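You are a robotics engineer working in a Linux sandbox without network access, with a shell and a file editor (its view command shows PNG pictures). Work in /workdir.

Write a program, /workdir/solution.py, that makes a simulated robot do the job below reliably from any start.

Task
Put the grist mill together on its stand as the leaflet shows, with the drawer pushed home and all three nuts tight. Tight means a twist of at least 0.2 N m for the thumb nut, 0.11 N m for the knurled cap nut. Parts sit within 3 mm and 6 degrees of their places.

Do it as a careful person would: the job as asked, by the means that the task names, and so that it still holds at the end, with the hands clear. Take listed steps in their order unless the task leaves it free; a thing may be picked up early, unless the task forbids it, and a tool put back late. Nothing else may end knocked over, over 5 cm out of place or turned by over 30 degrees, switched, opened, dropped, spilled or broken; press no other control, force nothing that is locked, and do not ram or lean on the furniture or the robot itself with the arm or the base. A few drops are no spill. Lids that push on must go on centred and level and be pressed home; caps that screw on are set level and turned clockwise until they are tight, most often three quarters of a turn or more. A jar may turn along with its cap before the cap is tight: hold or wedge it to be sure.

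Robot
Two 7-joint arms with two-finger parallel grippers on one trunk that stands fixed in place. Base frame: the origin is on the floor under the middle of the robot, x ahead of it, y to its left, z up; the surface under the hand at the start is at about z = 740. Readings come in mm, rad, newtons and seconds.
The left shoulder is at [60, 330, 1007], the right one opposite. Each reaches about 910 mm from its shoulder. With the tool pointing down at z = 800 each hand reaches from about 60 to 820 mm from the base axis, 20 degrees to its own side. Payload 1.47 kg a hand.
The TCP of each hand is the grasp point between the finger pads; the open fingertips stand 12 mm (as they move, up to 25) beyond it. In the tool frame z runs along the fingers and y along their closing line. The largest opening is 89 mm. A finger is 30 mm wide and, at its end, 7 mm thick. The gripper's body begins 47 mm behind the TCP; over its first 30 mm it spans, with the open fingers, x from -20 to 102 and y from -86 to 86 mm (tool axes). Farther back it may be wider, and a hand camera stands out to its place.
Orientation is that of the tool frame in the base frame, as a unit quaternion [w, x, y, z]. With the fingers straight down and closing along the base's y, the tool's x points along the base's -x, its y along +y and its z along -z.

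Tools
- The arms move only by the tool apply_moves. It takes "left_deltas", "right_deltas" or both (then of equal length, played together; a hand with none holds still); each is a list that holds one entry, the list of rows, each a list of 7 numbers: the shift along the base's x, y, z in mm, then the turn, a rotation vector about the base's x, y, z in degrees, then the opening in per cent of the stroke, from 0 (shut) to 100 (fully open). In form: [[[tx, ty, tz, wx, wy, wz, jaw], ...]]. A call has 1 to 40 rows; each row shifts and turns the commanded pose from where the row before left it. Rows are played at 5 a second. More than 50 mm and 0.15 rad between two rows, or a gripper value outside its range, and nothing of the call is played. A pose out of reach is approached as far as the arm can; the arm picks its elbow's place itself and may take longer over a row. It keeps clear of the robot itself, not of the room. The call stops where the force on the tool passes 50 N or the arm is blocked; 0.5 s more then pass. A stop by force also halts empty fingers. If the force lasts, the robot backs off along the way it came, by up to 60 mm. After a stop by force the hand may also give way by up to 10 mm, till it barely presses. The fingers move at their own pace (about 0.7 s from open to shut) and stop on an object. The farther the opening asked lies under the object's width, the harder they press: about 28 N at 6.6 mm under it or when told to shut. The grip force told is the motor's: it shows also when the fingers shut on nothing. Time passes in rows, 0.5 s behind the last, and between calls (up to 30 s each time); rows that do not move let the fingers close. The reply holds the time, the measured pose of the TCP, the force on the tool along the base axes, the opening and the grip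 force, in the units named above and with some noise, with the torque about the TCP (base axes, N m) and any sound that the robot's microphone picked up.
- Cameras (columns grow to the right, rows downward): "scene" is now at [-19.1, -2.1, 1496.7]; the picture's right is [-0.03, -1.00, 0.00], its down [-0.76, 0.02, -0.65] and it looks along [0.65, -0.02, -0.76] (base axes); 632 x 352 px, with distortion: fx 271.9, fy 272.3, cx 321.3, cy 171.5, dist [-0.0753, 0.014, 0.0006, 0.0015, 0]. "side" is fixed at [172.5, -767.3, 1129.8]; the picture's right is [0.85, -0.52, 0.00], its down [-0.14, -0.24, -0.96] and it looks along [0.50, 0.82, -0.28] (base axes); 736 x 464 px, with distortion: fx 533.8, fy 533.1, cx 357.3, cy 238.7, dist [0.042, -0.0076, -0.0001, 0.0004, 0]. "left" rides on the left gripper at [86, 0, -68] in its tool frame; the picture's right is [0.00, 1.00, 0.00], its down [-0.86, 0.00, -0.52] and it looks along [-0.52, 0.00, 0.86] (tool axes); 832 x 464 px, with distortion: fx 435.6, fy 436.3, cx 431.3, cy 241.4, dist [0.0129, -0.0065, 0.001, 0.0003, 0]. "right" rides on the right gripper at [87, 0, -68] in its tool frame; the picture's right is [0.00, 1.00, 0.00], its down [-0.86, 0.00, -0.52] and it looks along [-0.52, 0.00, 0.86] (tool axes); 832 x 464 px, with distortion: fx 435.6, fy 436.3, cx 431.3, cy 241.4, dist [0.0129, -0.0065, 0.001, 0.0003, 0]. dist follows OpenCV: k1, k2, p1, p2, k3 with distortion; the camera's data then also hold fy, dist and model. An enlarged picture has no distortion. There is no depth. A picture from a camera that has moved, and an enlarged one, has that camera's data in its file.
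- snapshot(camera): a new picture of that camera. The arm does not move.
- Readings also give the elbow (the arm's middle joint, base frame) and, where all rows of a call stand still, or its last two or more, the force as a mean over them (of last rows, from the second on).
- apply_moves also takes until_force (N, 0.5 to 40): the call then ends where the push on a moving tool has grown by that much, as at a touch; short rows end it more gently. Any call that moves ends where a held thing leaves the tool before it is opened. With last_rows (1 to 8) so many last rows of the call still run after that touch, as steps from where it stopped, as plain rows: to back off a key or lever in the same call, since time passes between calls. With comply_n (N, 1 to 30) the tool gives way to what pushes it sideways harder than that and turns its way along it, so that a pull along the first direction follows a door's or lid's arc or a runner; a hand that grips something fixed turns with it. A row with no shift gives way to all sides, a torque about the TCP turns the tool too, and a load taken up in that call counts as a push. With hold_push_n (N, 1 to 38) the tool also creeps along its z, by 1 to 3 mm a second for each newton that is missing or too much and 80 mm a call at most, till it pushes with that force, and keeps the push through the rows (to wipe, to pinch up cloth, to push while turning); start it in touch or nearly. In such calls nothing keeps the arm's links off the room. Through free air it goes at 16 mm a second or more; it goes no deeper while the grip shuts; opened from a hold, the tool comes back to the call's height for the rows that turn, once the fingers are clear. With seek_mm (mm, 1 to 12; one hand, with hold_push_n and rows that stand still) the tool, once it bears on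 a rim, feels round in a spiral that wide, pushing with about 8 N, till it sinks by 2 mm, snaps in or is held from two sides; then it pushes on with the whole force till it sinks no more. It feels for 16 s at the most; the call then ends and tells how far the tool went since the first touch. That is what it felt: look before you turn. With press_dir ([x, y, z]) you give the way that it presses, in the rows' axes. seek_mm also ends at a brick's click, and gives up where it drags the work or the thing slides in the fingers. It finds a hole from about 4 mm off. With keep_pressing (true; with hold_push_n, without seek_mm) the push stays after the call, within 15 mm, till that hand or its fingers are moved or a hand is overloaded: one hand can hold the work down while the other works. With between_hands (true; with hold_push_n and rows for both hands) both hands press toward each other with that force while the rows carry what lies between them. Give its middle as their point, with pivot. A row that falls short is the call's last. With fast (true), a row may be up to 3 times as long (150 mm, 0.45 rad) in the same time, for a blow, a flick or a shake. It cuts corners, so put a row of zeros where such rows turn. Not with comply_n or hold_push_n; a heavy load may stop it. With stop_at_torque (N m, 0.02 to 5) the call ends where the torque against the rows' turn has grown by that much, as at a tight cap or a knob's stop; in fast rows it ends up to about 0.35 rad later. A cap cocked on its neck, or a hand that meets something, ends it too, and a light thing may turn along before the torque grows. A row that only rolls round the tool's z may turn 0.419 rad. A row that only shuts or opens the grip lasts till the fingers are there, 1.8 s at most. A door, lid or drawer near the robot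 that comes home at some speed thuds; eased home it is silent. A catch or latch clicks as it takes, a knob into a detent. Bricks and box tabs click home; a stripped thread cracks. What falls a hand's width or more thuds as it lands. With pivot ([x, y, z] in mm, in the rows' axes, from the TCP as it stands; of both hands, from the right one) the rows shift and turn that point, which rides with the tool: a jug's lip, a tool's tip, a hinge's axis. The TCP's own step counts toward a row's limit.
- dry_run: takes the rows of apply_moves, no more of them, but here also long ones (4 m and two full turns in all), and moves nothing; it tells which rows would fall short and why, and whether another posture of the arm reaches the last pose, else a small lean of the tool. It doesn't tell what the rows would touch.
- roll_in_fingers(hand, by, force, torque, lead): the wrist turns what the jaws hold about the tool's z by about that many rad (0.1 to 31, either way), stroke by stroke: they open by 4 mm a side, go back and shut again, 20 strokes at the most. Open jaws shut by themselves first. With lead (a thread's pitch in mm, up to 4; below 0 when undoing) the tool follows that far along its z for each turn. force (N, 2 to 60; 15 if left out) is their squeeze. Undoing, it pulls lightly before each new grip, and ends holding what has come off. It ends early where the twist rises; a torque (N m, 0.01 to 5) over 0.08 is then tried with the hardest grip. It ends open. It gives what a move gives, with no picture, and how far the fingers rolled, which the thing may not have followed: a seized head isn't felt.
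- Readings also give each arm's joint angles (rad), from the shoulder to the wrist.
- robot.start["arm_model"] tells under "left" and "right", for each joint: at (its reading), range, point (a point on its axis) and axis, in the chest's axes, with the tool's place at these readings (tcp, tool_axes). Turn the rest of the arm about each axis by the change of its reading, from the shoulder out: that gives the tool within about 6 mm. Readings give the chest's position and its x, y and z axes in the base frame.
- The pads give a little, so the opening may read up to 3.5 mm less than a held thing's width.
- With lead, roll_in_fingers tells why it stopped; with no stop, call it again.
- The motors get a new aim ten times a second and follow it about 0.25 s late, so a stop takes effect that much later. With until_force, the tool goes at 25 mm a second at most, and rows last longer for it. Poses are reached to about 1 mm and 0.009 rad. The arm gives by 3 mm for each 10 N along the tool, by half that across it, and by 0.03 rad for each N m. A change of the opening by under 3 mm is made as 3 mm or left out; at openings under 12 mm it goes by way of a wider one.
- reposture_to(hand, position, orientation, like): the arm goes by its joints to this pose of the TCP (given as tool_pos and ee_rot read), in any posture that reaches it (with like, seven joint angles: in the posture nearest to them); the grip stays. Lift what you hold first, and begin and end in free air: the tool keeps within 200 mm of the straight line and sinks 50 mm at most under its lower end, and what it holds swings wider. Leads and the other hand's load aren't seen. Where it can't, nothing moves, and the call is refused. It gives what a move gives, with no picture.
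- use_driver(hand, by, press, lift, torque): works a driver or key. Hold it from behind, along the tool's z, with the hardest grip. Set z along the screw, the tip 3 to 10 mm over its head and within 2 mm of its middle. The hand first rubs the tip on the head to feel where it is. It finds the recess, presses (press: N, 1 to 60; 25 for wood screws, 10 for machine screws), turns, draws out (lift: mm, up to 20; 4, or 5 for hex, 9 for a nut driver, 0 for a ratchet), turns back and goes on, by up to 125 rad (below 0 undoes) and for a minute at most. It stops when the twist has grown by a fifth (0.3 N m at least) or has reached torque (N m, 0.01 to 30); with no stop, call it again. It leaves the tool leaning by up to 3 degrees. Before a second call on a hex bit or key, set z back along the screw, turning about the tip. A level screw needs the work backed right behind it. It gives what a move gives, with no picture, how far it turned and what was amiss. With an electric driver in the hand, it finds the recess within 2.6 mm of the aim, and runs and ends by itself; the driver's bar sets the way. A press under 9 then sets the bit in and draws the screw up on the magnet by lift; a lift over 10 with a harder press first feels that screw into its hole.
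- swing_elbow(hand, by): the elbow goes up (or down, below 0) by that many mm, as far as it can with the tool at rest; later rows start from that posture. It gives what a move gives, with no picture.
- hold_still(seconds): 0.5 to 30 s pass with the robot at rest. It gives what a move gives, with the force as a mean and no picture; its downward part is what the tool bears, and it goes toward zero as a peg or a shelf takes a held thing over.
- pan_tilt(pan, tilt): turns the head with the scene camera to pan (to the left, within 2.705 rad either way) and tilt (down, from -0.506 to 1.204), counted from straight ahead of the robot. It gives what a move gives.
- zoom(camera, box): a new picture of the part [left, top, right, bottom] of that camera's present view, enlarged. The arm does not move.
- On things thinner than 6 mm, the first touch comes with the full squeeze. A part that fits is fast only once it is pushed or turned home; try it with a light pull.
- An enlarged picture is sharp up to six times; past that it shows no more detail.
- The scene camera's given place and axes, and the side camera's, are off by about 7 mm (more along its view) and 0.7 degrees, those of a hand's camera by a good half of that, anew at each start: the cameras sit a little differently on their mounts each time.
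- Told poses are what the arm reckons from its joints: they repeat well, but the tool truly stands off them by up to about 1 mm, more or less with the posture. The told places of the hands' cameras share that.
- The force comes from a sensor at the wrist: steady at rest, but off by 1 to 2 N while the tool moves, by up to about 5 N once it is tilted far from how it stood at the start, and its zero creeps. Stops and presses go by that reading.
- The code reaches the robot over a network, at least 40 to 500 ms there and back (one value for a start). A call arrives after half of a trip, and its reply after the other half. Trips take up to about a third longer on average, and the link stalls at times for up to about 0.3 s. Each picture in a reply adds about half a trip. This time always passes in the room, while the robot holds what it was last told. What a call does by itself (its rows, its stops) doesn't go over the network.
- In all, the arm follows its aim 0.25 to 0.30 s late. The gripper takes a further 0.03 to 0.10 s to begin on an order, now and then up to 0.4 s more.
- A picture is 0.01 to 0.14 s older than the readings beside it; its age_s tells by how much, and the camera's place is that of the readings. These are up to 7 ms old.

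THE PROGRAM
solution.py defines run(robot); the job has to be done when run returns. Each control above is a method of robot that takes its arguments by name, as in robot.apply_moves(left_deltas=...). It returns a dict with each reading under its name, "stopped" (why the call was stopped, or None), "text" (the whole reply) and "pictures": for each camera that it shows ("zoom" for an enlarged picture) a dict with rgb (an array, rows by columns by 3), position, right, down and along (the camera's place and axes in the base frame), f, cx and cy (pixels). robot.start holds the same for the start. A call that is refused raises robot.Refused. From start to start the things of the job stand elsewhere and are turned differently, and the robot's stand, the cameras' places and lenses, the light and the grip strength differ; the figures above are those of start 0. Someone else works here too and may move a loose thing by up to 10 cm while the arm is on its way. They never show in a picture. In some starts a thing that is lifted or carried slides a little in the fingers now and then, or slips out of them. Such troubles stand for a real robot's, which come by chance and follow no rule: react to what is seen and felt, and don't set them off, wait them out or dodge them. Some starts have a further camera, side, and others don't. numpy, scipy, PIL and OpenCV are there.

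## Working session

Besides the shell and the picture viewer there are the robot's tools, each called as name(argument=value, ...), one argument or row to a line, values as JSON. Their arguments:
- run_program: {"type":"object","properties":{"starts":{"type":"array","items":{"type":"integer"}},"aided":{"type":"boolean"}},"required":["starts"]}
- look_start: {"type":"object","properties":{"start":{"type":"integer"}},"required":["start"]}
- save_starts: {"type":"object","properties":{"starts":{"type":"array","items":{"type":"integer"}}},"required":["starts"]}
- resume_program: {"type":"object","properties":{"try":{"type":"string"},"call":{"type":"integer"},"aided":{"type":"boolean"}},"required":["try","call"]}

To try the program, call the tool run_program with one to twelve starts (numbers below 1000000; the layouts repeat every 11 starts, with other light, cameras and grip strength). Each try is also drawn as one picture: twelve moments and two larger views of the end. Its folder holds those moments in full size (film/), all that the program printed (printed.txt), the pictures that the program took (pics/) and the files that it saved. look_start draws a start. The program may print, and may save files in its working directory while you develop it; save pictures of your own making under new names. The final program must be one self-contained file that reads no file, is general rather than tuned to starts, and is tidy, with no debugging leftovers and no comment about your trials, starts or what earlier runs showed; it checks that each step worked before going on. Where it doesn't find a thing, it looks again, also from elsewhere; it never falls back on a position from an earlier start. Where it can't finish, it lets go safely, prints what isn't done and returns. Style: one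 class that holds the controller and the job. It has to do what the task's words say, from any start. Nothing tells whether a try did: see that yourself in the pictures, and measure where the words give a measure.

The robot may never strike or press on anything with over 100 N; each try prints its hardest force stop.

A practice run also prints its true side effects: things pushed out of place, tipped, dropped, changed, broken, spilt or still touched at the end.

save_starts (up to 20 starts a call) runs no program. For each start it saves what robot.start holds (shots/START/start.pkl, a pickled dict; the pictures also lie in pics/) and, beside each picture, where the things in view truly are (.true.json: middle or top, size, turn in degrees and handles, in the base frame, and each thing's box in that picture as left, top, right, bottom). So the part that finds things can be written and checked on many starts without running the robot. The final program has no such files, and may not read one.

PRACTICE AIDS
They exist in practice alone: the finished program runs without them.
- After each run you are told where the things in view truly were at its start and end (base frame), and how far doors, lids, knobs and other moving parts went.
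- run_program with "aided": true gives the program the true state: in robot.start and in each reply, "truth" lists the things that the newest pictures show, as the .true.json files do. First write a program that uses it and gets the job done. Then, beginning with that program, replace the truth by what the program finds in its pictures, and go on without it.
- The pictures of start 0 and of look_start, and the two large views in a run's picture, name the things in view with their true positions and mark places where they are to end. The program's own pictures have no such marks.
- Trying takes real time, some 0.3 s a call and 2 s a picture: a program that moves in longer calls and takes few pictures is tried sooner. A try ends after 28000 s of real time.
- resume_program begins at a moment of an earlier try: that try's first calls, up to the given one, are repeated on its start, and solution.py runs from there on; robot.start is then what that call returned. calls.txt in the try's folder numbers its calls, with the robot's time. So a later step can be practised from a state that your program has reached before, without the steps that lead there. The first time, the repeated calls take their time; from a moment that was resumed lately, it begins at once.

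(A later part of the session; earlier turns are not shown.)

```bash
cd /workdir; cat src/b_solids.py src/c_models.py
```

```text
# ---------------------------------------------------------------- solids and outlines

def block(x0, x1, y0, y1, z0, z1):
    return Record(pose=shift((x0 + x1) / 2, (y0 + y1) / 2, (z0 + z1) / 2), radii=None,
                  half=np.abs([x1 - x0, y1 - y0, z1 - z0]) / 2)


def tube(z0, z1, outer, inner=0.0, x=0.0, y=0.0):
    """An upright tube; outer and inner are radii, or pairs of radii (foot, top)."""
    radii = np.array([np.broadcast_to(outer, 2), np.broadcast_to(inner, 2)], float)
    return Record(pose=shift(x, y, (z0 + z1) / 2), radii=radii,
                  half=np.array([radii.max(), radii.max(), (z1 - z0) / 2]))


def moved(pose, solids):
    return [Record(pose=pose @ s.pose, radii=s.radii, half=s.half) for s in solids]


def solids_of(parts):
    return [solid for part in parts for solid in moved(part.pose, part.kind.solids)]


def symmetries(kind):
    """The turns about its axis that leave a part as it is."""
    return np.array([turn(angle) for angle in range(0, 360, kind.period or 15)])


def distance(solids, points):
    """Signed distance from each point to the nearest solid."""
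    nearest = np.full(points.shape[:-1], 1e3)
    for solid in solids:
        x, y, z = np.moveaxis((points - solid.pose[:3, 3]) @ solid.pose[:3, :3], -1, 0)
        if solid.radii is None:
            excess = [np.abs(x) - solid.half[0], np.abs(y) - solid.half[1]]
        else:
            radius, share = np.hypot(x, y), np.clip(z / solid.half[2] / 2 + 0.5, 0, 1)
            outer, inner = (low + (high - low) * share for low, high in solid.radii)
            excess = [np.maximum(radius - outer, np.where(inner > 0, inner - radius, -1e3))]
        excess = np.array(excess + [np.abs(z) - solid.half[2]])
        nearest = np.minimum(nearest, np.sqrt((np.maximum(excess, 0) ** 2).sum(0)) + np.minimum(excess.max(0), 0))
    return nearest


def skin(solids, spacing):
    """Points all over the solids' surfaces."""
    points = []
    for solid in solids:
        ticks = [np.linspace(-half, half, math.ceil(2 * half / spacing) + 1) for half in solid.half]
        if solid.radii is None:
            grid = np.stack(np.meshgrid(*ticks), -1).reshape(-1, 3)
            local = grid[(np.abs(grid) > solid.half - 1e-6).any(1)]
        else:
            local = np.vstack([circle(radius, z, count=max(12, 3 * len(ticks[0])))[:, :3]
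                               for radius, z in zip(np.linspace(*solid.radii[0], len(ticks[2])), ticks[2])])
        points.append(carry(solid.pose, local))
    return np.vstack(points)


def extent(kind, pose):
    """The middle of a model and its radius about that."""
    points = carry(pose, skin(kind.solids, 12))
    middle = (points.max(0) + points.min(0)) / 2
    return middle, np.linalg.norm(points - middle, axis=1).max()


def circle(radius, z, x=0.0, y=0.0, count=36, arc=(0, 360)):
    """Edge samples, each a point and its tangent."""
    angle = np.radians(arc[0] + (np.arange(count) + 0.5) * (arc[1] - arc[0]) / count)
    cos, sin, zero = np.cos(angle), np.sin(angle), 0 * angle
    return np.stack([x + radius * cos, y + radius * sin, z + zero, -sin, cos, zero], 1)


def lines(corners, count=12, closed=False):
    corners = np.array(corners, float)
    ends = np.roll(corners, -1, 0) if closed else corners[1:]
    share = np.linspace(0.1, 0.9, count)[:, None]
    return np.vstack([np.hstack([a + share * (b - a), np.tile((b - a) / np.linalg.norm(b - a), (count, 1))])
                      for a, b in zip(corners, ends)])


def placed(pose, samples):
    return np.hstack([carry(pose, samples[:, :3]), samples[:, 3:] @ pose[:3, :3].T])


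def oblong(x0, x1, y0, y1, z, count=16):
    return lines([(x0, y0, z), (x1, y0, z), (x1, y1, z), (x0, y1, z)], count, True)


def hexagon(flats, z, phase=0.0):
    angle = np.radians(phase + 60 * np.arange(6))
    radius = flats / math.sqrt(3)
    return np.stack([radius * np.cos(angle), radius * np.sin(angle), z + 0 * angle], 1)


def hex_prism(flats, z0, z1):
    return np.vstack([lines(ends, 10) for ends in zip(hexagon(flats, z0), hexagon(flats, z1))]
                     + [lines(hexagon(flats, z1), 3, True)])


def shape(solids, edges, rods=(), **traits):
    """A model: solids to hide and to touch, edge samples, and rods (radius, z0, z1, x, y) that show silhouettes."""
    return Record(solids=list(solids), edges=np.vstack(edges), rods=[(*rod, 0, 0)[:5] for rod in rods], **traits)


def outline(model, eye):
    """The model's edge samples and the silhouettes of its rods, for an eye given in the model's frame."""
    samples = [model.edges]
    for radius, z0, z1, x, y in model.rods:
        bearing = math.atan2(eye[1] - y, eye[0] - x)
        spread = math.acos(radius / max(radius, math.hypot(eye[0] - x, eye[1] - y)))
        for angle in (bearing - spread, bearing + spread) if spread else ():
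            foot = x + radius * math.cos(angle), y + radius * math.sin(angle)
            samples.append(lines([(*foot, z0), (*foot, z1)], int(5 + (z1 - z0) / 5)))
    return np.vstack(samples)


# ---------------------------------------------------------------- the parts, each with its origin under its axis

def grips(width, floor, height, yaws=(0,), places=((0, 0),), fits=True):
    """Ways to pinch a part: the fingertips stay above floor and bear on it at about the given height.

    A grip that isn't good enough to fit the part with still serves to move it about the table.
    """
    return [Record(width=width, floor=floor, point=(x, y, height), yaw=yaw, fits=fits) for x, y in places for yaw in yaws]


BOTH = (1, -1)
WARM, COOL = 1, -1
STUD = 66.0
HEX_YAWS = (0, 15, 30, 45)
ALL_YAWS = range(0, 180, 15)

STAND = shape(
    [block(-54, 54, -82, 82, -8, 0), block(-68, 54, -81, 81, -58, -52), tube(0, 8, 12, 8.2)]
    + [block(-52, 52, s * 43.4, s * 79.5, -52, -8) for s in BOTH] + [tube(0, 112, 4, 0, 0, s * STUD) for s in BOTH],
    [oblong(-54, 54, -82, 82, 0, 24), circle(11.4, 8), circle(9.1, 8)]
    + [circle(5.35, 0, 19.5 * x, 19.5 * y, 14) for x, y in ((1, 0), (-1, 0), (0, 1), (0, -1))]
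    + [circle(2.9, 113, 0, s * STUD, 10) for s in BOTH],
    [(3.95, 3, 99, 0, s * STUD) for s in BOTH], tint=WARM, period=360)

KNOB = shift(-47.5, 0, 22) @ spin([0, -90, 0])
DRAWER = shape(
    [block(-47.5, 47.5, s * 39.3, s * 42.2, 0, 39.6) for s in BOTH]
    + [block(s * 44.5, s * 47.5, -42, 42, 0, 39.6) for s in BOTH] + [block(-47, 47, -42, 42, 0, 3)]
    + moved(KNOB, [tube(0, 9, 5), tube(9, 19, 8.7)]),
    [oblong(-47.5, 47.5, -42.2, 42.2, 39.6), oblong(-44.3, 44.5, -39.3, 39.3, 39.6), oblong(-47.5, 47.5, -42.2, 42.2, 0),
     placed(KNOB, np.vstack([circle(8.3, 19.3, count=48), circle(8.9, 9)] + [lines([(0, s * 8.9, 9), (0, s * 8.9, 18)]) for s in BOTH]))],
    tint=WARM, period=360, grips=grips(3, 20, 30, (0, 180), [(-25, 40.7), (-25, -40.7)]))

SIEVE = shape(
    [tube(0, 10.5, 28, 25.5), tube(0, 2.6, 28, 12.65)],
    [circle(28, 10.5), circle(25.5, 10.5), circle(12.65, 2.6), circle(12.65, 0), circle(28, 0)], [(28, 0, 10.5)],
    tint=COOL, period=0, grips=grips(56, 1.3, 6))

BUSH = shape(
    [tube(8, 15.3, 10.95, 6.2), tube(0, 8, 7.85, 6.2), tube(14.8, 16, 10.35, (6.2, 7.3))],
    [circle(10.95, 15.3), circle(7.3, 16), circle(6.1, 14.8), circle(10.95, 8), circle(7.85, 0.5)],
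    [(10.95, 8, 15), (7.85, 1, 8)], tint=WARM, period=0, grips=grips(21.9, 9.3, 12.3))

SPINDLE = shape(
    [tube(0, 15, 6), tube(15, 19, 10), tube(19, 67, 7.2), tube(67, 117, 6), tube(117, 126.4, 4.1), tube(126.4, 136, 3)],
    [circle(10, 19), circle(10, 15), circle(5.7, 116.6, count=18), circle(2, 136, count=8),
     hex_prism(14, 19, 67), hex_prism(8, 117, 126.4)], [(6, 1, 15), (6, 67, 116), (3, 127, 135)],
    tint=COOL, period=60, grips=grips(12, 70, 88, HEX_YAWS))

CONE = shape(
    [tube(0, 7, 18.6, 7), tube(7, 22, (18.6, 11.8), 7)],
    [lines(hexagon(14.45, 22), 10, True), circle(11.8, 22), circle(18.8, 6), circle(18.8, 0)], [(18.9, 0, 6)],
    tint=COOL, period=60, grips=grips(37.6, 1.0, 4, HEX_YAWS))

WORM = shape(
    [tube(0, 24, 10.5, 7), tube(1, 16, 13.5, 7)],
    [lines(hexagon(14.45, 23.8), 10, True), circle(10.5, 23.8), circle(13.9, 16.5)],
    tint=COOL, period=60, grips=grips(27.8, 2, 12, HEX_YAWS))

HOUSING = shape(
    [tube(0, 35.9, 33.3, 28.7), tube(19, 23, 33, 22.9)] + [block(s * 31, s * 79.6, -12, 12, 0, 7) for s in BOTH],
    [circle(radius, 35.9, count=22, arc=(start + 13, start + 167)) for radius in (33.3, 28.7) for start in (90, 270)]
    + [circle(22.9, 23), circle(33.3, 0)] + [circle(4.2, 7, s * STUD, 0, 16) for s in BOTH]
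    + [lines([(s * 33, 12, z), (s * 79.6, 12, z), (s * 79.6, -12, z), (s * 33, -12, z)]) for s in BOTH for z in (0, 7)],
    [(33.3, 8, 26)], tint=WARM, period=180, grips=grips(66.6, 9, 20, ALL_YAWS))

RING = shape(
    [tube(0, 22, 28.45, (19, 24.9))] + [block(-5.4, 5.4, s * 27, s * 33, 5.9, 12.2) for s in BOTH],
    [circle(28.45, 22), circle(24.9, 22), circle(28.45, 0)]
    + [lines([(-5.4, s * 28, z), (-5.4, s * 33, z), (5.4, s * 33, z), (5.4, s * 28, z)], 6)
       for s in BOTH for z in (5.9, 12.2)],
    [(28.45, 0, 22)], tint=COOL, period=180, grips=grips(56.9, 13.3, 17.5, ALL_YAWS))

HOPPER = shape(
    [tube(0, 10, 32, 29.15), tube(10, 36, (32, 49), (29.15, 47.4)), tube(36, 47, 49, 47.4)],
    [circle(49, 47, count=48), circle(47.4, 47, count=48), circle(32, 0), circle(29.15, 0), circle(49, 36)],
    [(49, 36, 47), (32, 0, 10)], tint=COOL, period=0, grips=grips(4, 38, 42.5, (0, 180), [(0, 47)]))

SLEEVE = shape(
    [tube(0, 83.6, 8, 4.5)], [circle(8, 83.1, count=24), circle(4.5, 82.6, count=24), circle(8, 0, count=24)],
    [(8, 0, 83)], tint=0, period=0, grips=grips(16, 62, 73))

BAR = shape(
    [block(-80, 80, -14, 14, 0, 7.7)],
    [oblong(-79.9, 79.9, -13.9, 13.9, z) for z in (0, 7.7)] + [circle(8.4, 7.7, count=24)]
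    + [circle(4.5, 7.7, s * STUD, 0, 16) for s in BOTH],
    tint=WARM, period=180, grips=grips(28, 0.5, 4))

NUT = shape(
    [tube(4, 13, 13, 4.1), tube(0, 4, 9.9, 4.1)],
    [circle(12.8, 13), circle(4.1, 13, count=24), circle(13.3, 3.9), circle(9.9, 0)], [(13.35, 4, 12), (9.9, 0, 4)],
    tint=WARM, period=0, grips=grips(26.6, 3, 8))

CRANK = shape(
    [tube(0, 9, 11, 4), block(8, 76.6, -7, 7, 1.5, 7), tube(7, 23, (7, 10), 0, 70), tube(23, 37, 11.3, 0, 70)],
    [circle(11, 9), circle(11, 0), lines(hexagon(8.3, 9, 30), 6, True), circle(11.35, 32.1, 70)]
    + [lines([(9, 7, z), (76.6, 7, z), (76.6, -7, z), (9, -7, z)], 14) for z in (1.5, 7)],
    [(11, 0, 9), (11.35, 23, 32, 70, 0)], tint=COOL, period=360,
    grips=grips(14, 1.0, 4.2, (0, 180), [(31, 0)]) + grips(22, 1.0, 4.5, (0, 160, 170, 180, 190, 200), fits=False)
    + grips(22.6, 20, 28, range(0, 360, 20), [(70, 0)], fits=False))

CAP = shape(
    [tube(3.6, 13.7, 10.6), tube(0, 3.6, 7.85)],
    [circle(10.4, 13.7), circle(11, 3.6), circle(7.85, 0)], [(11, 3.6, 12.7), (7.85, 0, 3.6)],
    tint=WARM, period=0, grips=grips(22, 3, 8))

TABLE = 740.0
STAND_HEIGHT = 58.0

# The room as it lies round the stand: the side wall, the leaning leaflet and the next bench's things.
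WALL = 560.0
FURNITURE = ([block(135 + 12 * step, 330, 95, WALL, -58, -28 + 30 * step) for step in range(7)]
             + [block(-170, 150, -900, -487, -58, 0), block(150, 400, -900, -590, -58, 170),
                block(400, 450, -900, WALL, -58, 190), block(-12, 12, -103, 103, -58, -52)])
DRAWER_LANE = block(-188, -54, -68, 68, -58, 0)

# The rack that the long parts come on, and their places on it.
RACK_SLOTS = [(BAR, upright(0, 0, 16)), (SLEEVE, upright(-60, 56, 8)), (SLEEVE, upright(-10, 56, 8)),
              (SPINDLE, upright(50, 56, 8, 90))]
RACK = shape(
    [block(-90, 90, -28, 82.6, 0, 8), tube(8, 23, 14, 0, 50, 56)] + [block(x - 3, x + 3, -19, 19, 8, 16) for x in (-40, 40)],
    [oblong(-90, 90, -28, 82.6, 8, 48)] + [placed(slot, kind.edges) for kind, slot in RACK_SLOTS[:3]], tint=0, period=360)


def layer(height):
    return block(0, 1300, -1000, 900, TABLE, TABLE + height)


def step(name, kind, seat, free, stop=0.0, press=3.0, pitch=0.0, torque=0.0):
    """A part's seat on the stand, and the heights over it at which the part comes free and at which the hand stops.

    The hand presses so much farther to feel the seat. A nut rests at the stop until it is screwed down.
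    """
    return Record(name=name, kind=kind, seat=seat, free=free, stop=stop, press=press, pitch=pitch, torque=torque)


CRANK_YAW = -30
LEAFLET = [
    step("drawer", DRAWER, upright(-4, 0, -52), 45),
    step("sieve ring", SIEVE, upright(0, 0, 0), 8),
    step("lower bush", BUSH, upright(0, 0, 0), 11, stop=2.5, press=5),
    step("spindle", SPINDLE, upright(0, 0, 1), 15),
    step("cone burr", CONE, upright(0, 0, 20), 117),
    step("feed worm", WORM, upright(0, 0, 42), 95),
    step("burr housing", HOUSING, upright(0, 0, 0, 90), 137),
    step("ring burr", RING, upright(0, 0, 23, 90), 113),
    step("hopper", HOPPER, upright(0, 0, 36), 101),
    step("left sleeve", SLEEVE, upright(0, STUD, 8), 105, stop=16, press=0),
    step("right sleeve", SLEEVE, upright(0, -STUD, 8), 105, stop=16, press=0),
    step("bridge bar", BAR, upright(0, 0, 92, 90), 45),
    step("left thumb nut", NUT, upright(0, STUD, 100), 13, stop=7.5, pitch=1.25, torque=0.33),
    step("right thumb nut", NUT, upright(0, -STUD, 100), 13, stop=7.5, pitch=1.25, torque=0.33),
    step("upper bush", BUSH, upright(0, 0, 92), 45),
    step("crank", CRANK, upright(0, 0, 118, CRANK_YAW), 19),
    step("cap nut", CAP, upright(0, 0, 127), 10, stop=6.3, pitch=1.0, torque=0.2),
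]
ROTOR = (SPINDLE, CONE, WORM, CRANK)
```

```bash
cd /workdir; cat src/d_vision.py src/e_plan.py src/f_find.py
```

```text
# ---------------------------------------------------------------- fitting models to pictures

def view_of(picture):
    """A picture without distortion, with its camera's pose and lens."""
    camera = shift(*picture["position"])
    camera[:3, :3] = Rotation.from_matrix(np.stack([picture[k] for k in ("right", "down", "along")], 1)).as_matrix()
    lens = np.array([[picture["f"], 0, picture["cx"]], [0, picture.get("fy", picture["f"]), picture["cy"]], [0, 0, 1]])
    rgb = np.ascontiguousarray(picture["rgb"])
    if "dist" in picture:
        rgb = cv2.undistort(rgb, lens, np.array(picture["dist"], float))
    image = np.log(cv2.GaussianBlur(rgb.astype(np.float32), (0, 0), 0.9) + 25)
    return Record(rgb=rgb, image=image, lens=lens, camera=camera, screens=[], slopes={})


def project(view, points, camera=None):
    local = carry(inverse(view.camera if camera is None else camera), points) @ view.lens.T
    return local[..., :2] / np.maximum(local[..., 2:], 1.0)


def magnification(view, point):
    """Pixels per mm at a point."""
    return view.lens[0, 0] / max(30.0, (point - view.camera[:3, 3]) @ view.camera[:3, 2])


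def on_plane(view, pixel, point, normal):
    """Where a pixel's ray meets the plane through a point."""
    ray = view.camera[:3, :3] @ np.linalg.solve(view.lens, [*pixel, 1.0])
    return view.camera[:3, 3] + ray * ((point - view.camera[:3, 3]) @ normal) / (ray @ normal)


def sample(image, pixels):
    flat = pixels.reshape(-1, 2).astype(np.float32)
    padded = np.resize(flat, (-(-len(flat) // 1000) * 1000, 2)).reshape(-1, 1000, 2)
    values = cv2.remap(image, padded, None, cv2.INTER_LINEAR, borderMode=cv2.BORDER_REPLICATE)
    return values.reshape(-1, image.shape[2])[:len(flat)].reshape(*pixels.shape[:-1], -1)


def hidden(solids, points, eye):
    """Which points the solids hide from the eye."""
    rays = eye - points
    length = np.linalg.norm(rays, axis=1, keepdims=True)
    rays, blocked = rays / length, np.zeros(len(points), bool)
    for solid in solids:
        start, heading = (points - solid.pose[:3, 3]) @ solid.pose[:3, :3], rays @ solid.pose[:3, :3] + 1e-9
        crossings = np.stack([(side * solid.half - start) / heading for side in BOTH])
        enter = np.maximum(crossings.min(0).max(1), 0.8)
        leave = np.minimum(crossings.max(0).min(1), length[:, 0] - 30)
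        near = np.flatnonzero((leave > enter) & ~blocked)
        steps = enter[near, None] + (leave - enter)[near, None] * np.linspace(0, 1, 24) ** 1.5
        blocked[near] = (distance([solid], points[near, None] + rays[near, None] * steps[..., None]) < -0.25).any(1)
    return blocked


def visible_edges(view, model, pose):
    """Place in the model's frame, pixel and image normal of each edge sample that the view shows."""
    eye = view.camera[:3, 3]
    samples = outline(model, carry(inverse(pose), eye))
    points = carry(pose, samples[:, :3])
    pixels = project(view, points)
    tangent = project(view, carry(pose, samples[:, :3] + 0.1 * samples[:, 3:])) - pixels
    normals = tangent[:, ::-1] * [1, -1] / (np.linalg.norm(tangent, axis=1, keepdims=True) + 1e-9)
    shown = ((pixels > 6) & (pixels < np.array(view.image.shape[1::-1]) - 7)).all(1)
    shown[shown] = ~hidden(moved(pose, model.solids) + view.screens, points[shown], eye)
    return samples[shown, :3], pixels[shown], normals[shown]


def slopes(view, blur):
    """Each pixel's edge direction as a doubled angle, of length about one on any clear edge."""
    blur = 0.7 * 1.4 ** max(0, round(math.log(blur / 0.7, 1.4)))
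    if blur not in view.slopes:
        smooth = cv2.GaussianBlur(view.image, (0, 0), blur)
        gx, gy = (cv2.Sobel(smooth, -1, dx, 1 - dx) * (blur + 0.7) / 4 for dx in (1, 0))
        xx, xy, yy = (gx * gx).sum(2), (gx * gy).sum(2), (gy * gy).sum(2)
        view.slopes[blur] = np.stack([xx - yy, 2 * xy], 2) / (xx + yy + 0.15 ** 2)[..., None]
    return view.slopes[blur]


def doubled(normals):
    return np.stack([normals[:, 0] ** 2 - normals[:, 1] ** 2, 2 * normals[:, 0] * normals[:, 1]], 1)


def search(view, model, poses, reach, normal=(0, 0, 1)):
    """The pose, slid by up to reach (mm) across the normal, whose edges agree best with the picture."""
    best = Record(pose=poses[0], score=-1.0)
    for pose in poses:
        points, pixels, normals = visible_edges(view, model, pose)
        if len(points) < 12:
            continue
        middle = carry(pose, points.mean(0))
        stride = max(1.0, reach * magnification(view, middle) / 10)
        count = math.ceil(reach * magnification(view, middle) / stride)
        grid = np.stack(np.meshgrid(*[np.arange(-count, count + 1) * stride] * 2), -1).reshape(-1, 2)
        scores = np.einsum("gpk,pk->g", sample(slopes(view, 0.6 * stride), pixels + grid[:, None]), doubled(normals))
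        if scores.max() / len(points) > best.score:
            goal = on_plane(view, project(view, middle) + grid[scores.argmax()], middle, np.array(normal))
            best = Record(pose=shift(*(goal - middle)) @ pose, score=scores.max() / len(points))
    return best.pose


def nearest_edges(view, pixels, normals, reach):
    """Offset and weight of the likeliest edge within reach (pixels) of each sample."""
    offsets = np.arange(-math.ceil(reach) - 1, math.ceil(reach) + 1.1, 0.5)
    along = normals[:, ::-1] * [1, -1]
    centres = pixels[:, None] + offsets[:, None] * normals[:, None]
    change = sum(sample(view.image, centres + (step * along + normals)[:, None])
                 - sample(view.image, centres + (step * along - normals)[:, None]) for step in (-2, 0, 2))
    strength = np.linalg.norm(change, axis=-1) / 3
    before, middle, after = strength[:, :-2], strength[:, 1:-1], strength[:, 2:]
    peaks = np.where((middle >= before) & (middle > after), middle, 0)
    best = (np.sqrt(peaks) * np.exp(-(offsets[1:-1] / reach) ** 2)).argmax(1)
    rows = np.arange(len(pixels))
    a, b, c = before[rows, best], middle[rows, best], after[rows, best]
    found = offsets[1:-1][best] + 0.25 * np.clip((a - c) / np.minimum(a - 2 * b + c, -1e-6), -1, 1)
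    return found, np.clip((peaks[rows, best] - 0.03) / 0.09, 0, 1)


def least_squares(residuals, start, weights, scale, prior):
    """Robust Gauss-Newton; prior holds each unknown's spread about zero."""
    values, prior = np.array(start, float), np.maximum(prior, 1e-4)
    for _ in range(4):
        now = residuals(values)
        jacobian = np.stack([(residuals(values + 0.01 * unit) - now) / 0.01 for unit in np.eye(len(values))], 1)
        trust = weights / (1 + (now / scale) ** 2) ** 2
        normal = jacobian.T @ (jacobian * trust[:, None]) + np.diag(prior ** -2.0)
        values -= np.linalg.solve(normal, jacobian.T @ (trust * now) + values * prior ** -2.0)
    return values


def nudge(values):
    return shift(*values[:3]) @ spin(values[3:])


def misfit(view, match, pose, camera=None):
    """How far (mm) each matched edge sample lies beside its edge."""
    return ((project(view, carry(pose, match.points), camera) - match.pixels) * match.normals).sum(1) / match.scale


def refine(view, model, pose, spread, frame=None, reaches=(1.5, 1.0, 0.6, 0.4)):
    """Lay the model on the picture's edges, moving it about a frame by about the spread (three mm, three degrees).

    Returns the pose, the share of its edges that the picture bears out, and the matched samples.
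    """
    frame = pose if frame is None else frame
    inner, values = inverse(frame) @ pose, np.zeros(6)
    for reach in reaches:
        points, pixels, normals = visible_edges(view, model, pose)
        if len(points) < 12:
            return Record(pose=pose, score=0.0, points=points)
        scale = magnification(view, carry(pose, points.mean(0)))
        span = max(2.0, reach * scale)
        offsets, weights = nearest_edges(view, pixels, normals, span)
        match = Record(points=points, pixels=pixels + offsets[:, None] * normals, normals=normals, scale=scale,
                       weights=weights * 20 / len(points) / (0.08 + 0.15 / scale) ** 2)
        values = least_squares(lambda v: misfit(view, match, frame @ nudge(v) @ inner), values,
                               match.weights, span / scale / 2, spread)
        pose = frame @ nudge(values) @ inner
    match.pose, match.values = pose, values
    match.score = float(np.mean(weights * np.exp(-(misfit(view, match, pose) / (0.25 + 0.7 / scale)) ** 2)))
    return match


# ---------------------------------------------------------------- the hand's shape and the room it needs

FULL_OPENING = 89.0
CAMERA_IN_TOOL = shift(86.5, 0, -67.5) @ spin([0, -31.15, 0]) @ turn(90)
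MARGINS = (0, 2, 4, 7, 11, 16, 24)
MAP_CORNER, MAP_SIZE = np.array([100, -950]), (1100, 1750)
LINK_RADIUS = 55
LOW = 60


def fingertip(width):
    """How far the fingertips stand beyond the TCP."""
    return math.sqrt(55 ** 2 - (width / 2 - 8.5) ** 2) - 29.6


def fingers(width, tip):
    half = width / 2
    return [block(-15, 15, s * half, s * (half + thick), tip - back, tip - front)
            for s in BOTH for thick, front, back in ((7, 0, 10), (13, 10, 40))]


def hand_body(width):
    tip, half = fingertip(width), width / 2
    links = [block(-across, across, s * inner, s * outer, tip - back, tip - front) for s in BOTH
             for across, inner, outer, front, back in ((15, half + 4, half + 24, 37, 72), (8, half + 20, half + 40, 48, 85),
                                                       (8, 45, half + 50, 58, 105))]
    return links + [block(-23, 30, -52, 52, -80, -47), block(-37, 37, -52, 52, -150, -80), tube(-260, -150, 42),
                    block(-56, -32, -17, 17, -120, -83), block(82, 112, -14, 14, -98, -66),
                    block(36, 62, -7, 7, -128, -102), block(62, 90, -7, 7, -112, -86)]


@functools.lru_cache(maxsize=None)
def hand_points(width, shut_to):
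    """Points on the hand; the fourth column is 0 for those that may come close to what lies under them."""
    return np.vstack([np.insert(skin(fingers(width, fingertip(shut_to)), 6), 3, 0, 1),
                      np.insert(skin(hand_body(width), 11), 3, 1, 1)])


def grip_pose(grip, lean):
    """The tool in the part's frame, with the middle of the pads' lowest stretch on the grip's point."""
    sin, cos = math.sin(math.radians(abs(lean))), math.cos(math.radians(lean))
    rise = grip.point[2] - grip.floor
    across = min(30, rise / max(sin, 1e-9)) / 2
    on_pad = shift(np.sign(lean) * (15 - across), 0, fingertip(grip.width) - (rise - across * sin) / cos)
    return shift(*grip.point) @ hand_down(grip.yaw, lean) @ inverse(on_pad)


def viewpoint(point, yaw, lean, reach):
    """The tool pose from which its camera looks at a point from that far away."""
    pose = hand_down(yaw, lean)
    return shift(*(point - carry(pose @ CAMERA_IN_TOOL, [0, 0, reach]))) @ pose


def terrain(solids, wall):
    """Maps of the solids' height over the table, widened by each margin; the tall solids; and the wall's y."""
    heights = np.zeros(MAP_SIZE, np.uint8)
    skins = [(skin([solid], 5 if solid.radii is not None else 1e3), solid) for solid in solids]
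    for points, solid in sorted(skins, key=lambda pair: pair[0][:, 2].max()):
        top = int(np.clip(points[:, 2].max() - TABLE + 0.3, 0, 255))
        corners = np.round((points[:, :2] - MAP_CORNER)[:, ::-1]).astype(np.int32)
        if solid.radii is not None and solid.radii[1].min() > 20 and solid.pose[2, 2] > 0.99:
            outer, inner = solid.radii[0].max(), solid.radii[1].min()
            centre = np.round((solid.pose[:2, 3] - MAP_CORNER)[::-1]).astype(int)
            cv2.circle(heights, tuple(map(int, centre)), round((outer + inner) / 2), top, round(outer - inner))
        else:
            cv2.fillConvexPoly(heights, cv2.convexHull(corners), top)
    maps = [heights]
    for growth in np.diff(MARGINS):
        maps.append(cv2.dilate(maps[-1], cv2.getStructuringElement(cv2.MORPH_ELLIPSE, (2 * growth + 1,) * 2)))
    return Record(maps=maps, tall=[solid for points, solid in skins if points[:, 2].max() > TABLE + LOW], wall=wall)


def map_cells(points):
    x, y = (np.clip(points[..., k] - MAP_CORNER[k] + 0.5, 0, MAP_SIZE[k] - 1).astype(int) for k in (0, 1))
    return x * MAP_SIZE[1] + y


def hand_clearance(room, tools, points):
    """For each tool pose, the widest margin that its points keep from the terrain and the wall; -1 if they touch."""
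    world = points[:, :3] @ tools[:, :3, :3].transpose(0, 2, 1) + tools[:, None, :3, 3]
    cells, height, beside = map_cells(world), world[..., 2] - TABLE, room.wall - 8 - world[..., 1].max(1)
    clearance = np.full(len(tools), -1)
    for margin, heights in zip(MARGINS, room.maps):
        clearance[(height - margin * points[:, 3] > heights.ravel()[cells]).all(1) & (beside > margin)] = margin
    return clearance


def arm_clearance(room, arm, joints):
    """For each row of joint angles, how far the elbow, forearm and wrist stay from the terrain, the wall and the robot."""
    _, points, axes = forward(arm, joints)
    elbow, wrist = points[:, 3], points[:, 5]
    links = [(elbow, 55 * axes[:, 3]), (wrist, 42 * axes[:, 5])]
    links += [(elbow + share * (wrist - elbow), 30 * axes[:, 3]) for share in (0.3, 0.55, 0.8)]
    centres = np.stack([point + side * across for side in (-1, 0, 1) for point, across in links], 1)
    gaps = np.minimum.reduce([distance(room.tall + arm.keep_out, centres), centres[..., 2] - TABLE - LOW,
                              room.wall - centres[..., 1]])
    return gaps.min(1) - LINK_RADIUS


def posture_cost(joints):
    """How near the arm is to being stretched out or to the end of its wrist roll."""
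    roll = np.abs(joints[:, 6])
    return 10 * np.maximum(0.8 - joints[:, 3], 0) + 4 * np.maximum(roll - 2.6, 0) + np.where(roll > 2.96, np.inf, 0)


def clearance_cost(clearance):
    return np.where(clearance < 2, np.inf, np.interp(clearance, (2, 4, 7, 11, 16), (9, 4, 1.5, 0.4, 0)))


def stances(room, arm, tools, points, lift):
    """What it costs to take each of some tool poses, by room and reach, and the posture that far above it."""
    flat = tools.reshape(-1, 4, 4)
    least = clearance_cost(hand_clearance(room, flat, points))
    costs, joints = np.full(len(flat), np.inf), np.zeros((len(flat), 7))
    for swivel in (0, 0.5, -0.5, 1.0, -1.0):
        trial = np.flatnonzero(least + abs(swivel) + 0.5 < costs)
        if not len(trial):
            break
        high, reached = postures(arm, shift(z=lift) @ flat[trial], swivel)
        low, also = solve(arm, flat[trial], high, 12)
        trial, high, low = (values[reached & also] for values in (trial, high, low))
        if len(trial):
            gap = arm_clearance(room, arm, np.vstack([high, low])).reshape(2, -1).min(0)
            total = least[trial] + np.maximum(posture_cost(high), posture_cost(low)) + abs(swivel) + clearance_cost((gap - 8) / 2)
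            better = total < costs[trial]
            costs[trial[better]], joints[trial[better]] = total[better], high[better]
    return costs.reshape(tools.shape[:-2]), joints.reshape(*tools.shape[:-2], 7)


# ---------------------------------------------------------------- finding things in pictures from above

SEEN = 0.3
CELL = 1.5
PLAN_CORNER, PLAN_SIZE = np.array([150.0, -760.0]), (640, 1020)
OVERHEAD = np.array([0, 0, 1e5])


def uncovered(view):
    """The pixels that none of the view's screens cover."""
    mask = np.zeros(view.image.shape[:2], np.float32)
    mask[6:-6, 6:-6] = 1
    for solid in view.screens:
        corners = np.clip(project(view, skin([solid], 25)), -1e4, 1e4).round().astype(np.int32)
        cv2.fillConvexPoly(mask, cv2.convexHull(corners), 0)
    return cv2.erode(mask, np.ones((5, 5)))


def ground_plan(views):
    """A function of the height over the table: the views' mean edge direction in each cell of that plane."""
    layers = [np.dstack([slopes(view, 0.7), np.ones(view.image.shape[:2], np.float32)]) * uncovered(view)[..., None]
              for view in views]

    @functools.lru_cache(maxsize=None)
    def plane(height):
        cells = np.array([[0, CELL, PLAN_CORNER[0]], [CELL, 0, PLAN_CORNER[1]], [0, 0, TABLE + height], [0, 0, 1]])
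        total, count = np.zeros(PLAN_SIZE, np.complex64), np.full(PLAN_SIZE, 0.3, np.float32)
        for view, layer in zip(views, layers):
            warped = cv2.warpPerspective(layer, view.lens @ inverse(view.camera)[:3] @ cells, PLAN_SIZE[::-1],
                                         flags=cv2.INTER_LINEAR | cv2.WARP_INVERSE_MAP)
            total += (warped[..., 0] - 1j * warped[..., 1]) * np.complex64(complex(*view.camera[:2, 0]) ** 2)
            count += warped[..., 2]
        return (total / count).ravel()

    return plane


def sightings(plane, model, rest, yaws, count):
    """The likeliest few poses of a model that lies on the table as at rest, turned by one of the yaws."""
    samples = outline(model, carry(inverse(rest), OVERHEAD))
    points, tangents = carry(rest, samples[:, :3]), samples[:, 3:] @ rest[:3, :3].T
    shown = (np.abs(tangents[:, 2]) < 0.8) & ~hidden(moved(rest, model.solids), points, OVERHEAD)
    points, tangents = points[shown], tangents[shown, 0] + 1j * tangents[shown, 1]
    busy = (np.abs(plane(6)) > 0.25).reshape(PLAN_SIZE).astype(np.uint8)
    busy = cv2.morphologyEx(cv2.morphologyEx(busy, cv2.MORPH_OPEN, np.ones((2, 2))), cv2.MORPH_CLOSE, np.ones((45, 45)))
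    lattice = np.zeros(PLAN_SIZE, bool)
    stride = 1 if len(yaws) == 1 else 2
    lattice[75:-75:stride, 75:-75:stride] = True
    cells = np.flatnonzero(lattice & (busy > 0))
    scores = np.zeros((len(yaws), len(cells)), np.float32)
    for row, yaw in zip(scores, yaws):
        offsets = np.round(carry(turn(yaw), points)[:, :2] / CELL).astype(int) @ [PLAN_SIZE[1], 1]
        expected = -np.exp(-2j * (np.angle(tangents) + math.radians(yaw))).astype(np.complex64)
        for offset, height, direction in zip(offsets, 2 * np.round(points[:, 2] / 2), expected):
            row += (plane(height).take(cells + offset, mode="clip") * direction).real
    places = PLAN_CORNER + CELL * np.stack(np.unravel_index(cells, PLAN_SIZE), 1)
    poses = []
    for _ in range(count if len(cells) else 0):
        row, column = np.unravel_index(scores.argmax(), scores.shape)
        poses.append(upright(*places[column], TABLE, yaws[row]) @ rest)
        alike = np.abs(wrap(np.array(yaws) - yaws[row])) < 45
        scores[np.ix_(alike, np.hypot(*(places - places[column]).T) < 12)] = -np.inf
    return poses


def wrong_tint(view, model, pose):
    """From 0 to 1, how far a thing's colour is from the model's, which is warmer or cooler than the table."""
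    under, table = sample(view.image, project(view, carry(pose, skin(model.solids, 4)))), view.image[::8, ::8]
    warmth = np.median(under[:, 0] - under[:, 2]) - np.median(table[..., 0] - table[..., 2])
    return np.clip((0.1 - warmth) * model.tint / 0.15, 0, 1)


def confirm(views, model, pose):
    """A pose on the table as the views together give it, and how well they bear it out."""
    for spread, reaches in ((2.0, (3.5, 2)), (0.25, (1.5,))):
        frame = shift(*pose[:3, 3])
        fits = [refine(view, model, pose, spread * np.array([1, 1, 0, 0, 0, 2]), frame, reaches) for view in views]
        views, fits = [view for view, fit in zip(views, fits) if fit.score], [fit for fit in fits if fit.score]
        if not fits:
            return Record(kind=model, pose=pose, score=0.0)
        sizes, scores = np.array([len(fit.points) for fit in fits]) ** 2.0, np.array([fit.score for fit in fits])
        pose = frame @ nudge(np.average([fit.values for fit in fits], 0, sizes * scores ** 2)) @ inverse(frame) @ pose
    scores -= [0.25 * wrong_tint(view, model, pose) for view in views]
    return Record(kind=model, pose=pose, score=np.average(scores, 0, sizes))


def overlap(a, b):
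    (middle, radius), (other, more) = extent(a.kind, a.pose), extent(b.kind, b.pose)
    if np.linalg.norm(middle - other) > radius + more:
        return False
    return min(distance(moved(p.pose, p.kind.solids), carry(q.pose, skin(q.kind.solids, 4))).min()
               for p, q in ((a, b), (b, a))) < -1 or np.hypot(*(middle - other)[:2]) < 12


def likeliest(candidates, wanted):
    """The candidates that together explain the most, with no more of a kind than are wanted and no two in one place."""
    candidates = [one for one in candidates if one.score > SEEN]
    if not candidates:
        return []
    rules = [([one.kind is kind for one in candidates], sum(kind is other for other in wanted)) for kind in wanted]
    rules += [([one is a or one is b for one in candidates], 1)
              for a, b in itertools.combinations(candidates, 2) if overlap(a, b)]
    rows, limits = zip(*rules)
    chosen = milp([SEEN - one.score for one in candidates], integrality=1, bounds=(0, 1),
                  constraints=(np.array(rows, float), 0, limits)).x
    return [one for one, share in zip(candidates, chosen) if share > 0.5]


def find_rack(views):
    poses = sightings(ground_plan(views), RACK, np.eye(4), range(0, 360, 3), 4)
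    return max((confirm(views, RACK, pose) for pose in poses), key=lambda found: found.score)


def find_parts(views, rack, wanted):
    plane, candidates = ground_plan(views), []
    for kind in {id(kind): kind for kind in wanted}.values():
        yaws = range(0, kind.period, 4) if kind.period > 60 else [0]
        poses = [pose for pose in sightings(plane, kind, np.eye(4), yaws, 8) if not overlap(rack, Record(kind=kind, pose=pose))]
        poses += [rack.pose @ slot for other, slot in RACK_SLOTS if other is kind]
        candidates += [confirm(views, kind, pose) for pose in poses]
    return likeliest(candidates, wanted)
```

```bash
cd /workdir; cat src/g_mill.py
```

```text
# ---------------------------------------------------------------- the robot and the job

LEANS = (0, -10, 10, -20, 20, -30, 30, -37, -42, 37, -48, 43, -55)
HOVER = 60.0
ATTEMPTS = 6
EASY = 12
STAND_VIEWS = ((90, -31, 330), (135, 0, 155), (180, -31, 260), (225, 0, 155), (270, -15, 300), (315, 0, 155), (20, 10, 170))
SURVEY = ((400, 100), (400, 300), (570, 200), (750, 300), (750, 100))
TALLEST = 150
SURROUNDINGS = [block(*sides, -STAND_HEIGHT, TALLEST - STAND_HEIGHT) for s in BOTH
                for sides in ((s * 130, s * 500, -700, 700), (-500, 500, s * 135, s * 700))]
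ON_TABLE = np.array([3, 3, 0, 0, 0, 3.0])


class Trouble(Exception):
    """Something didn't go as planned."""


class Mill:
    def __init__(self, robot):
        self.robot = robot
        self.readings = robot.start
        self.arms = {hand: arm_from(robot.start["arm_model"][hand], robot.start) for hand in SIDES}
        self.rests = {hand: shift(300, side * 360, 1100) @ hand_down(180, -20) for hand, side in SIDES.items()}
        for hand in SIDES:
            self.arms[OTHER[hand]].keep_out = moved(self.rests[hand], [block(-70, 125, -100, 100, -310, 30)])
        self.lenses = {hand: Record(size=np.array(picture["rgb"].shape[1::-1]), f=picture["f"],
                                    centre=np.array([picture["cx"], picture["cy"]]))
                       for hand, picture in robot.start["pictures"].items() if hand in SIDES}
        self.mounts = {hand: np.eye(4) for hand in SIDES}
        self.offsets = {hand: np.zeros(3) for hand in SIDES}
        self.aims = {hand: self.tool(hand) for hand in SIDES}
        self.havens = dict(self.aims)
        self.jaws = {hand: FULL_OPENING for hand in SIDES}
        self.held = {hand: None for hand in SIDES}
        self.stand = upright(650, 100, TABLE + STAND_HEIGHT)
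        self.fixtures = [layer(TALLEST)]
        self.rack = None
        self.loose = []
        self.fitted = {}

    # ------------------------------------------------------------ readings and motion

    def call(self, control, **arguments):
        reply = getattr(self.robot, control)(**arguments)
        if "left_tool_pos" in reply:
            self.readings = reply
        return reply

    def tool(self, hand):
        w, x, y, z = self.readings[hand + "_ee_rot"]
        pose = shift(*(self.readings[hand + "_tool_pos"] + self.offsets[hand]))
        pose[:3, :3] = Rotation.from_quat([x, y, z, w]).as_matrix()
        return pose

    def joints(self, hand):
        return np.array(self.readings[hand + "_joint angles"], float)

    def opening(self, hand):
        return self.readings[hand + "_gripper_width"]

    def force(self, hand):
        return np.array(self.readings[hand + "_ft_force"], float)

    def play(self, hand, rows, **options):
        """Play rows of shifts and turns with the jaws as last set; returns why the call stopped, if it did."""
        jaw = 100 * self.jaws[hand] / FULL_OPENING
        rows = [[*map(float, row), jaw] for row in rows]
        return self.call("apply_moves", **{hand + "_deltas": [rows]}, **options)["stopped"]

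    def move(self, hand, target, stride=20.0, **options):
        """Go straight to a pose; returns why the hand stopped short of it, if it did."""
        start = self.aims[hand]
        way = np.r_[target[:3, 3] - start[:3, 3], rotation_between(start, target)]
        count = min(40, math.ceil(max(np.linalg.norm(way[:3]) / stride, np.linalg.norm(way[3:]) / 7, 1)))
        stopped = self.play(hand, [way / count] * count, **options)
        tool = self.tool(hand)
        if not stopped:
            self.aims[hand] = target
        elif "on the row's line" in stopped and np.linalg.norm(way[:3]) > 1:
            part = way * ((tool[:3, 3] - start[:3, 3]) @ way[:3]) / (way[:3] @ way[:3])
            self.aims[hand] = shift(*(start[:3, 3] + part[:3])) @ spin(part[3:]) @ shift(*-start[:3, 3]) @ start
        else:
            self.aims[hand] = tool
        self.feel_load(hand, stopped)
        return stopped

    def feel_load(self, hand, stopped):
        """Make sure that what the hand should hold is still between its fingers."""
        if self.held[hand] and stopped and "leave" in stopped:
            self.call("hold_still", seconds=1.0)
        if self.held[hand] and self.opening(hand) < 1.5:
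            self.held[hand] = None
            raise Trouble("the part slipped out of the fingers")

    def rise(self, hand, height, **options):
        return self.move(hand, shift(z=height) @ self.aims[hand], **options)

    def set_jaws(self, hand, width):
        self.jaws[hand] = float(np.clip(width, 0, FULL_OPENING))
        self.play(hand, [np.zeros(6)])

    def parts(self, without=None):
        return [part for part in self.loose + list(self.fitted.values()) if part is not without]

    def solids(self, parts):
        return moved(self.stand, STAND.solids + FURNITURE) + self.fixtures + solids_of(parts)

    def room(self, parts, more=()):
        return terrain(self.solids(parts) + list(more), self.stand[1, 3] + WALL)

    def route(self, hand, goal):
        """Postures by way of which the arm gets to the goal with the most room for the least travel."""
        arm, start, load = self.arms[hand], self.joints(hand), self.held[hand]
        room = self.room(self.parts(), [layer(30)])
        points = hand_points(*[min(FULL_OPENING, round(self.opening(hand)))] * 2)
        if load:
            points = np.vstack([points, np.insert(skin(moved(load.in_hand, load.kind.solids), 8), 3, 1, 1)])

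        def cost(a, b):
            ends = forward(arm, [a, b])[0]
            length = np.linalg.norm(ends[0, :3, 3] - ends[1, :3, 3]) + 90 * np.abs(a - b).max()
            path = np.linspace(a, b, int(length / 18) + 3)[1:-1]
            gaps = np.minimum(hand_clearance(room, forward(arm, path)[0], points), arm_clearance(room, arm, path))
            return 100 + length + np.interp(gaps, (-1, *MARGINS), (1e5, 1e4, 900, 400, 150, 50, 10, 0)).sum()

        def lifted(joints):
            tool = forward(arm, joints)[0][0]
            inward = (arm.points[0] - tool[:3, 3]) * [1, 1, 0]
            poses = np.array([shift(*(share * inward)) @ shift(z=up) @ tool for share, up in (
                (0, 50), (0, 120), (0, 200), (0.15, 40), (0.15, 150), (0.3, 240))])
            found, reached = solve(arm, poses, [joints] * len(poses))
            return list(found[reached & (np.abs(found[:, 6]) < 3)])

        direct = cost(start, goal)
        if direct < 1000:
            return [goal]
        firsts = [(0, [])] + [(cost(start, via), [via]) for via in lifted(start)]
        lasts = [(0, [])] + [(cost(via, goal), [via]) for via in lifted(goal)]
        total, vias = min(((a + b + cost((first or [start])[0], (last or [goal])[0]), first + last)
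                           for a, first in firsts for b, last in lasts), key=lambda way: way[0])
        if total > 3e4:
            raise Trouble("there is no clear way for the arm")
        return vias + [goal]

    def reposture(self, hand, joints, splits=2):
        tool = forward(self.arms[hand], joints)[0][0]
        x, y, z, w = Rotation.from_matrix(tool[:3, :3]).as_quat().tolist()
        try:
            stopped = self.call("reposture_to", hand=hand, position=(tool[:3, 3] - self.offsets[hand]).tolist(),
                                orientation=[w, x, y, z], like=joints.tolist())["stopped"]
        except self.robot.Refused as refusal:
            if not splits:
                raise Trouble(f"the arm can't go there ({refusal})")
            self.reposture(hand, (self.joints(hand) + joints) / 2, splits - 1)
            return self.reposture(hand, joints, splits - 1)
        self.aims[hand] = self.tool(hand) if stopped else tool
        self.havens[hand] = shift(z=20 * bool(stopped)) @ self.aims[hand]
        self.feel_load(hand, stopped)
        if stopped:
            raise Trouble(stopped)

    def travel(self, hand, goal):
        for joints in self.route(hand, goal):
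            self.reposture(hand, joints)

    def park(self, hand):
        rest = postures(self.arms[hand], self.rests[hand])[0][0]
        if np.abs(self.joints(hand) - rest).max() > 0.3:
            self.travel(hand, rest)

    def take_turn(self, hand):
        """Send the other arm out of the way."""
        self.park(OTHER[hand])

    # ------------------------------------------------------------ planning

    def best_stance(self, hands, room, tools, points, lift):
        """Of some hands and tool poses, those with the most room and the easiest reach from that far above."""
        best = Record(cost=np.inf)
        for hand in hands:
            costs, joints = stances(room, self.arms[hand], tools, points, lift)
            index = costs.argmin()
            if costs[index] < best.cost:
                best = Record(cost=costs[index], hand=hand, index=index, tool=tools[index], joints=joints[index])
        return best

    def plan(self, room, part, goal, lift, fitting=False):
        """The best hand and grip to carry a part to a goal, which it enters from that far above."""
        kind, turns, best = part.kind, symmetries(part.kind), Record(cost=np.inf, part=part)
        choices = [grip for grip in kind.grips if grip.fits or not fitting]
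        widest = max(grip.width for grip in choices)
        width = min(FULL_OPENING, round(widest + 14))
        points = hand_points(width, widest)
        for lean, hand in itertools.product(LEANS, SIDES):
            base = abs(lean) / 12 + (lean > 0)
            holds = [(grip, grip_pose(grip, lean)) for grip in choices if base < best.cost]
            holds = [(grip, pose) for grip, pose in holds if distance(kind.solids, carry(pose, points[:, :3])).min() > 0.3]
            if not holds:
                continue
            poses = np.array([turns @ pose for _, pose in holds])
            put_costs, puts = stances(room, self.arms[hand], goal @ poses, points, lift)
            if base + put_costs.min() >= best.cost:
                continue
            pick_costs, picks = stances(room, self.arms[hand], part.pose @ poses, points, HOVER)
            costs = base + pick_costs.min(1) + put_costs.min(1) + [2 * (not grip.fits) for grip, _ in holds]
            k = costs.argmin()
            pick, put = pick_costs[k].argmin(), put_costs[k].argmin()
            if costs[k] < best.cost:
                best = Record(cost=costs[k], hand=hand, part=part, grip=holds[k][0], pose=holds[k][1], width=width, lean=lean,
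                              joints=picks[k, pick], turn=turns[pick], put=puts[k, put], goal=goal @ turns[put])
        return best

    # ------------------------------------------------------------ looking

    def look(self, hand, point=None, radius=None):
        """A picture from a hand's camera, enlarged round a point if one is given."""
        self.call("hold_still", seconds=0.5)
        if point is None:
            picture = self.call("snapshot", camera=hand)["pictures"][hand]
        else:
            lens = self.lenses[hand]
            *across, depth = carry(inverse(self.tool(hand) @ CAMERA_IN_TOOL @ self.mounts[hand]), point)
            half = lens.size * np.clip(lens.f * radius / depth / lens.size[1], 1 / 12, 0.498)
            middle = np.clip(lens.centre + lens.f * np.array(across) / depth, half, lens.size - half)
            box = np.r_[middle - half, middle + half].astype(int).tolist()
            picture = self.call("zoom", camera=hand, box=box)["pictures"]["zoom"]
        view, gap = view_of(picture), self.opening(hand)
        view.tool = view.camera @ inverse(CAMERA_IN_TOOL)
        view.tool[:3, 3] = self.tool(hand)[:3, 3]
        view.camera = view.tool @ CAMERA_IN_TOOL @ self.mounts[hand]
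        view.screens = moved(view.tool, [block(-16, 16, s * (gap / 2 - 0.5), s * (gap / 2 + 14), -50,
                                               fingertip(gap) + 1) for s in BOTH])
        return view

    def face(self, hands, tools):
        """Bring a camera to the easiest of some viewpoints; returns its hand, or None if none gets there."""
        points = hand_points(*[min(FULL_OPENING, round(max(map(self.opening, hands))))] * 2)
        stance = self.best_stance(hands, self.room(self.parts()), np.array(tools), points, 0)
        if np.isfinite(stance.cost):
            self.take_turn(stance.hand)
            self.travel(stance.hand, stance.joints)
            return stance.hand

    def look_down(self, hand, x, y):
        """A picture from high over a place on the table, or None if the arm can't get there."""
        if self.face([hand], [viewpoint([x, y, TABLE], 180, -31, reach) for reach in (430, 390)]):
            return self.look(hand)

    def look_round(self, point, radius):
        """Enlarged pictures of a place from high above it on three sides."""
        near = "left" if point[1] > self.stand[1, 3] else "right"
        views = []
        for slants in ([(0, -25), (0, -40)], *[[(s * 22, -back) for back in (-10, 5, 20, 32)] for s in BOTH]):
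            tools = [shift(*point) @ spin([*slant, 0]) @ viewpoint(np.zeros(3), 180, -31, reach)
                     for slant in slants for reach in (360, 420)]
            hand = self.face([near], tools) or self.face([OTHER[near]], tools)
            if hand:
                views.append(self.look(hand, point, radius))
        return views

    def find_stand(self):
        for hand, x, y in (("left", 620, 0), ("right", 620, 0), ("left", 690, 150), ("right", 690, -150), ("left", 520, 0)):
            views = [view for view in [self.look_down(hand, x, y)] if view]
            poses = sightings(ground_plan(views), STAND, shift(z=STAND_HEIGHT), range(-30, 31, 3), 3)
            for found in (confirm(views, STAND, pose) for pose in poses):
                if found.score > 0.42:
                    self.stand = found.pose
                    self.fixtures = moved(self.stand, SURROUNDINGS)
                    return
        raise Trouble("the stand isn't found")

    def calibrate(self):
        """Find how each camera sits on its hand, and where the stand is, from views of the stand from all sides."""
        sights = []
        for index, hand in enumerate(SIDES):
            self.set_jaws(hand, 0)
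            for yaw, lean, reach in STAND_VIEWS:
                middle = carry(self.stand, [0, 0, 20])
                if self.face([hand], [viewpoint(middle, SIDES[hand] * (yaw + more), lean, reach) for more in (0, 20, -20, 40, -40)]):
                    view = self.look(hand, middle, 125)
                    start = search(view, STAND, [self.stand], 14)
                    match = refine(view, STAND, start, [5, 5, 8, 1, 1, 2], reaches=(5, 3, 2, 1.2, 0.7, 0.5))
                    if match.score > 0.45:
                        sights.append((index, view, match))
        if min(sum(index == sight[0] for sight in sights) for index in (0, 1)) < 3:
            raise Trouble("the stand isn't seen well enough")

        def stand(values):
            return self.stand @ upright(values[0], values[1], 0, values[2])

        def residuals(values):
            hands = values[3:].reshape(2, 9)
            return np.concatenate([misfit(view, match, stand(values), shift(*hands[k, 6:]) @ view.camera @ nudge(hands[k, :6]))
                                   for k, view, match in sights])

        values, weights = np.zeros(21), np.concatenate([match.weights for _, _, match in sights]) / 10
        for scale in (10, 1.5, 0.5):
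            values = least_squares(residuals, values, weights, scale, [20, 20, 5] + 2 * [4, 4, 8, 0.5, 0.5, 0.5, 1, 1, 1.5])
        self.stand = stand(values)
        for hand, found in zip(SIDES, values[3:].reshape(2, 9)):
            self.mounts[hand], self.offsets[hand] = nudge(found[:6]), found[6:]
            self.aims[hand] = shift(*found[6:]) @ self.aims[hand]
```

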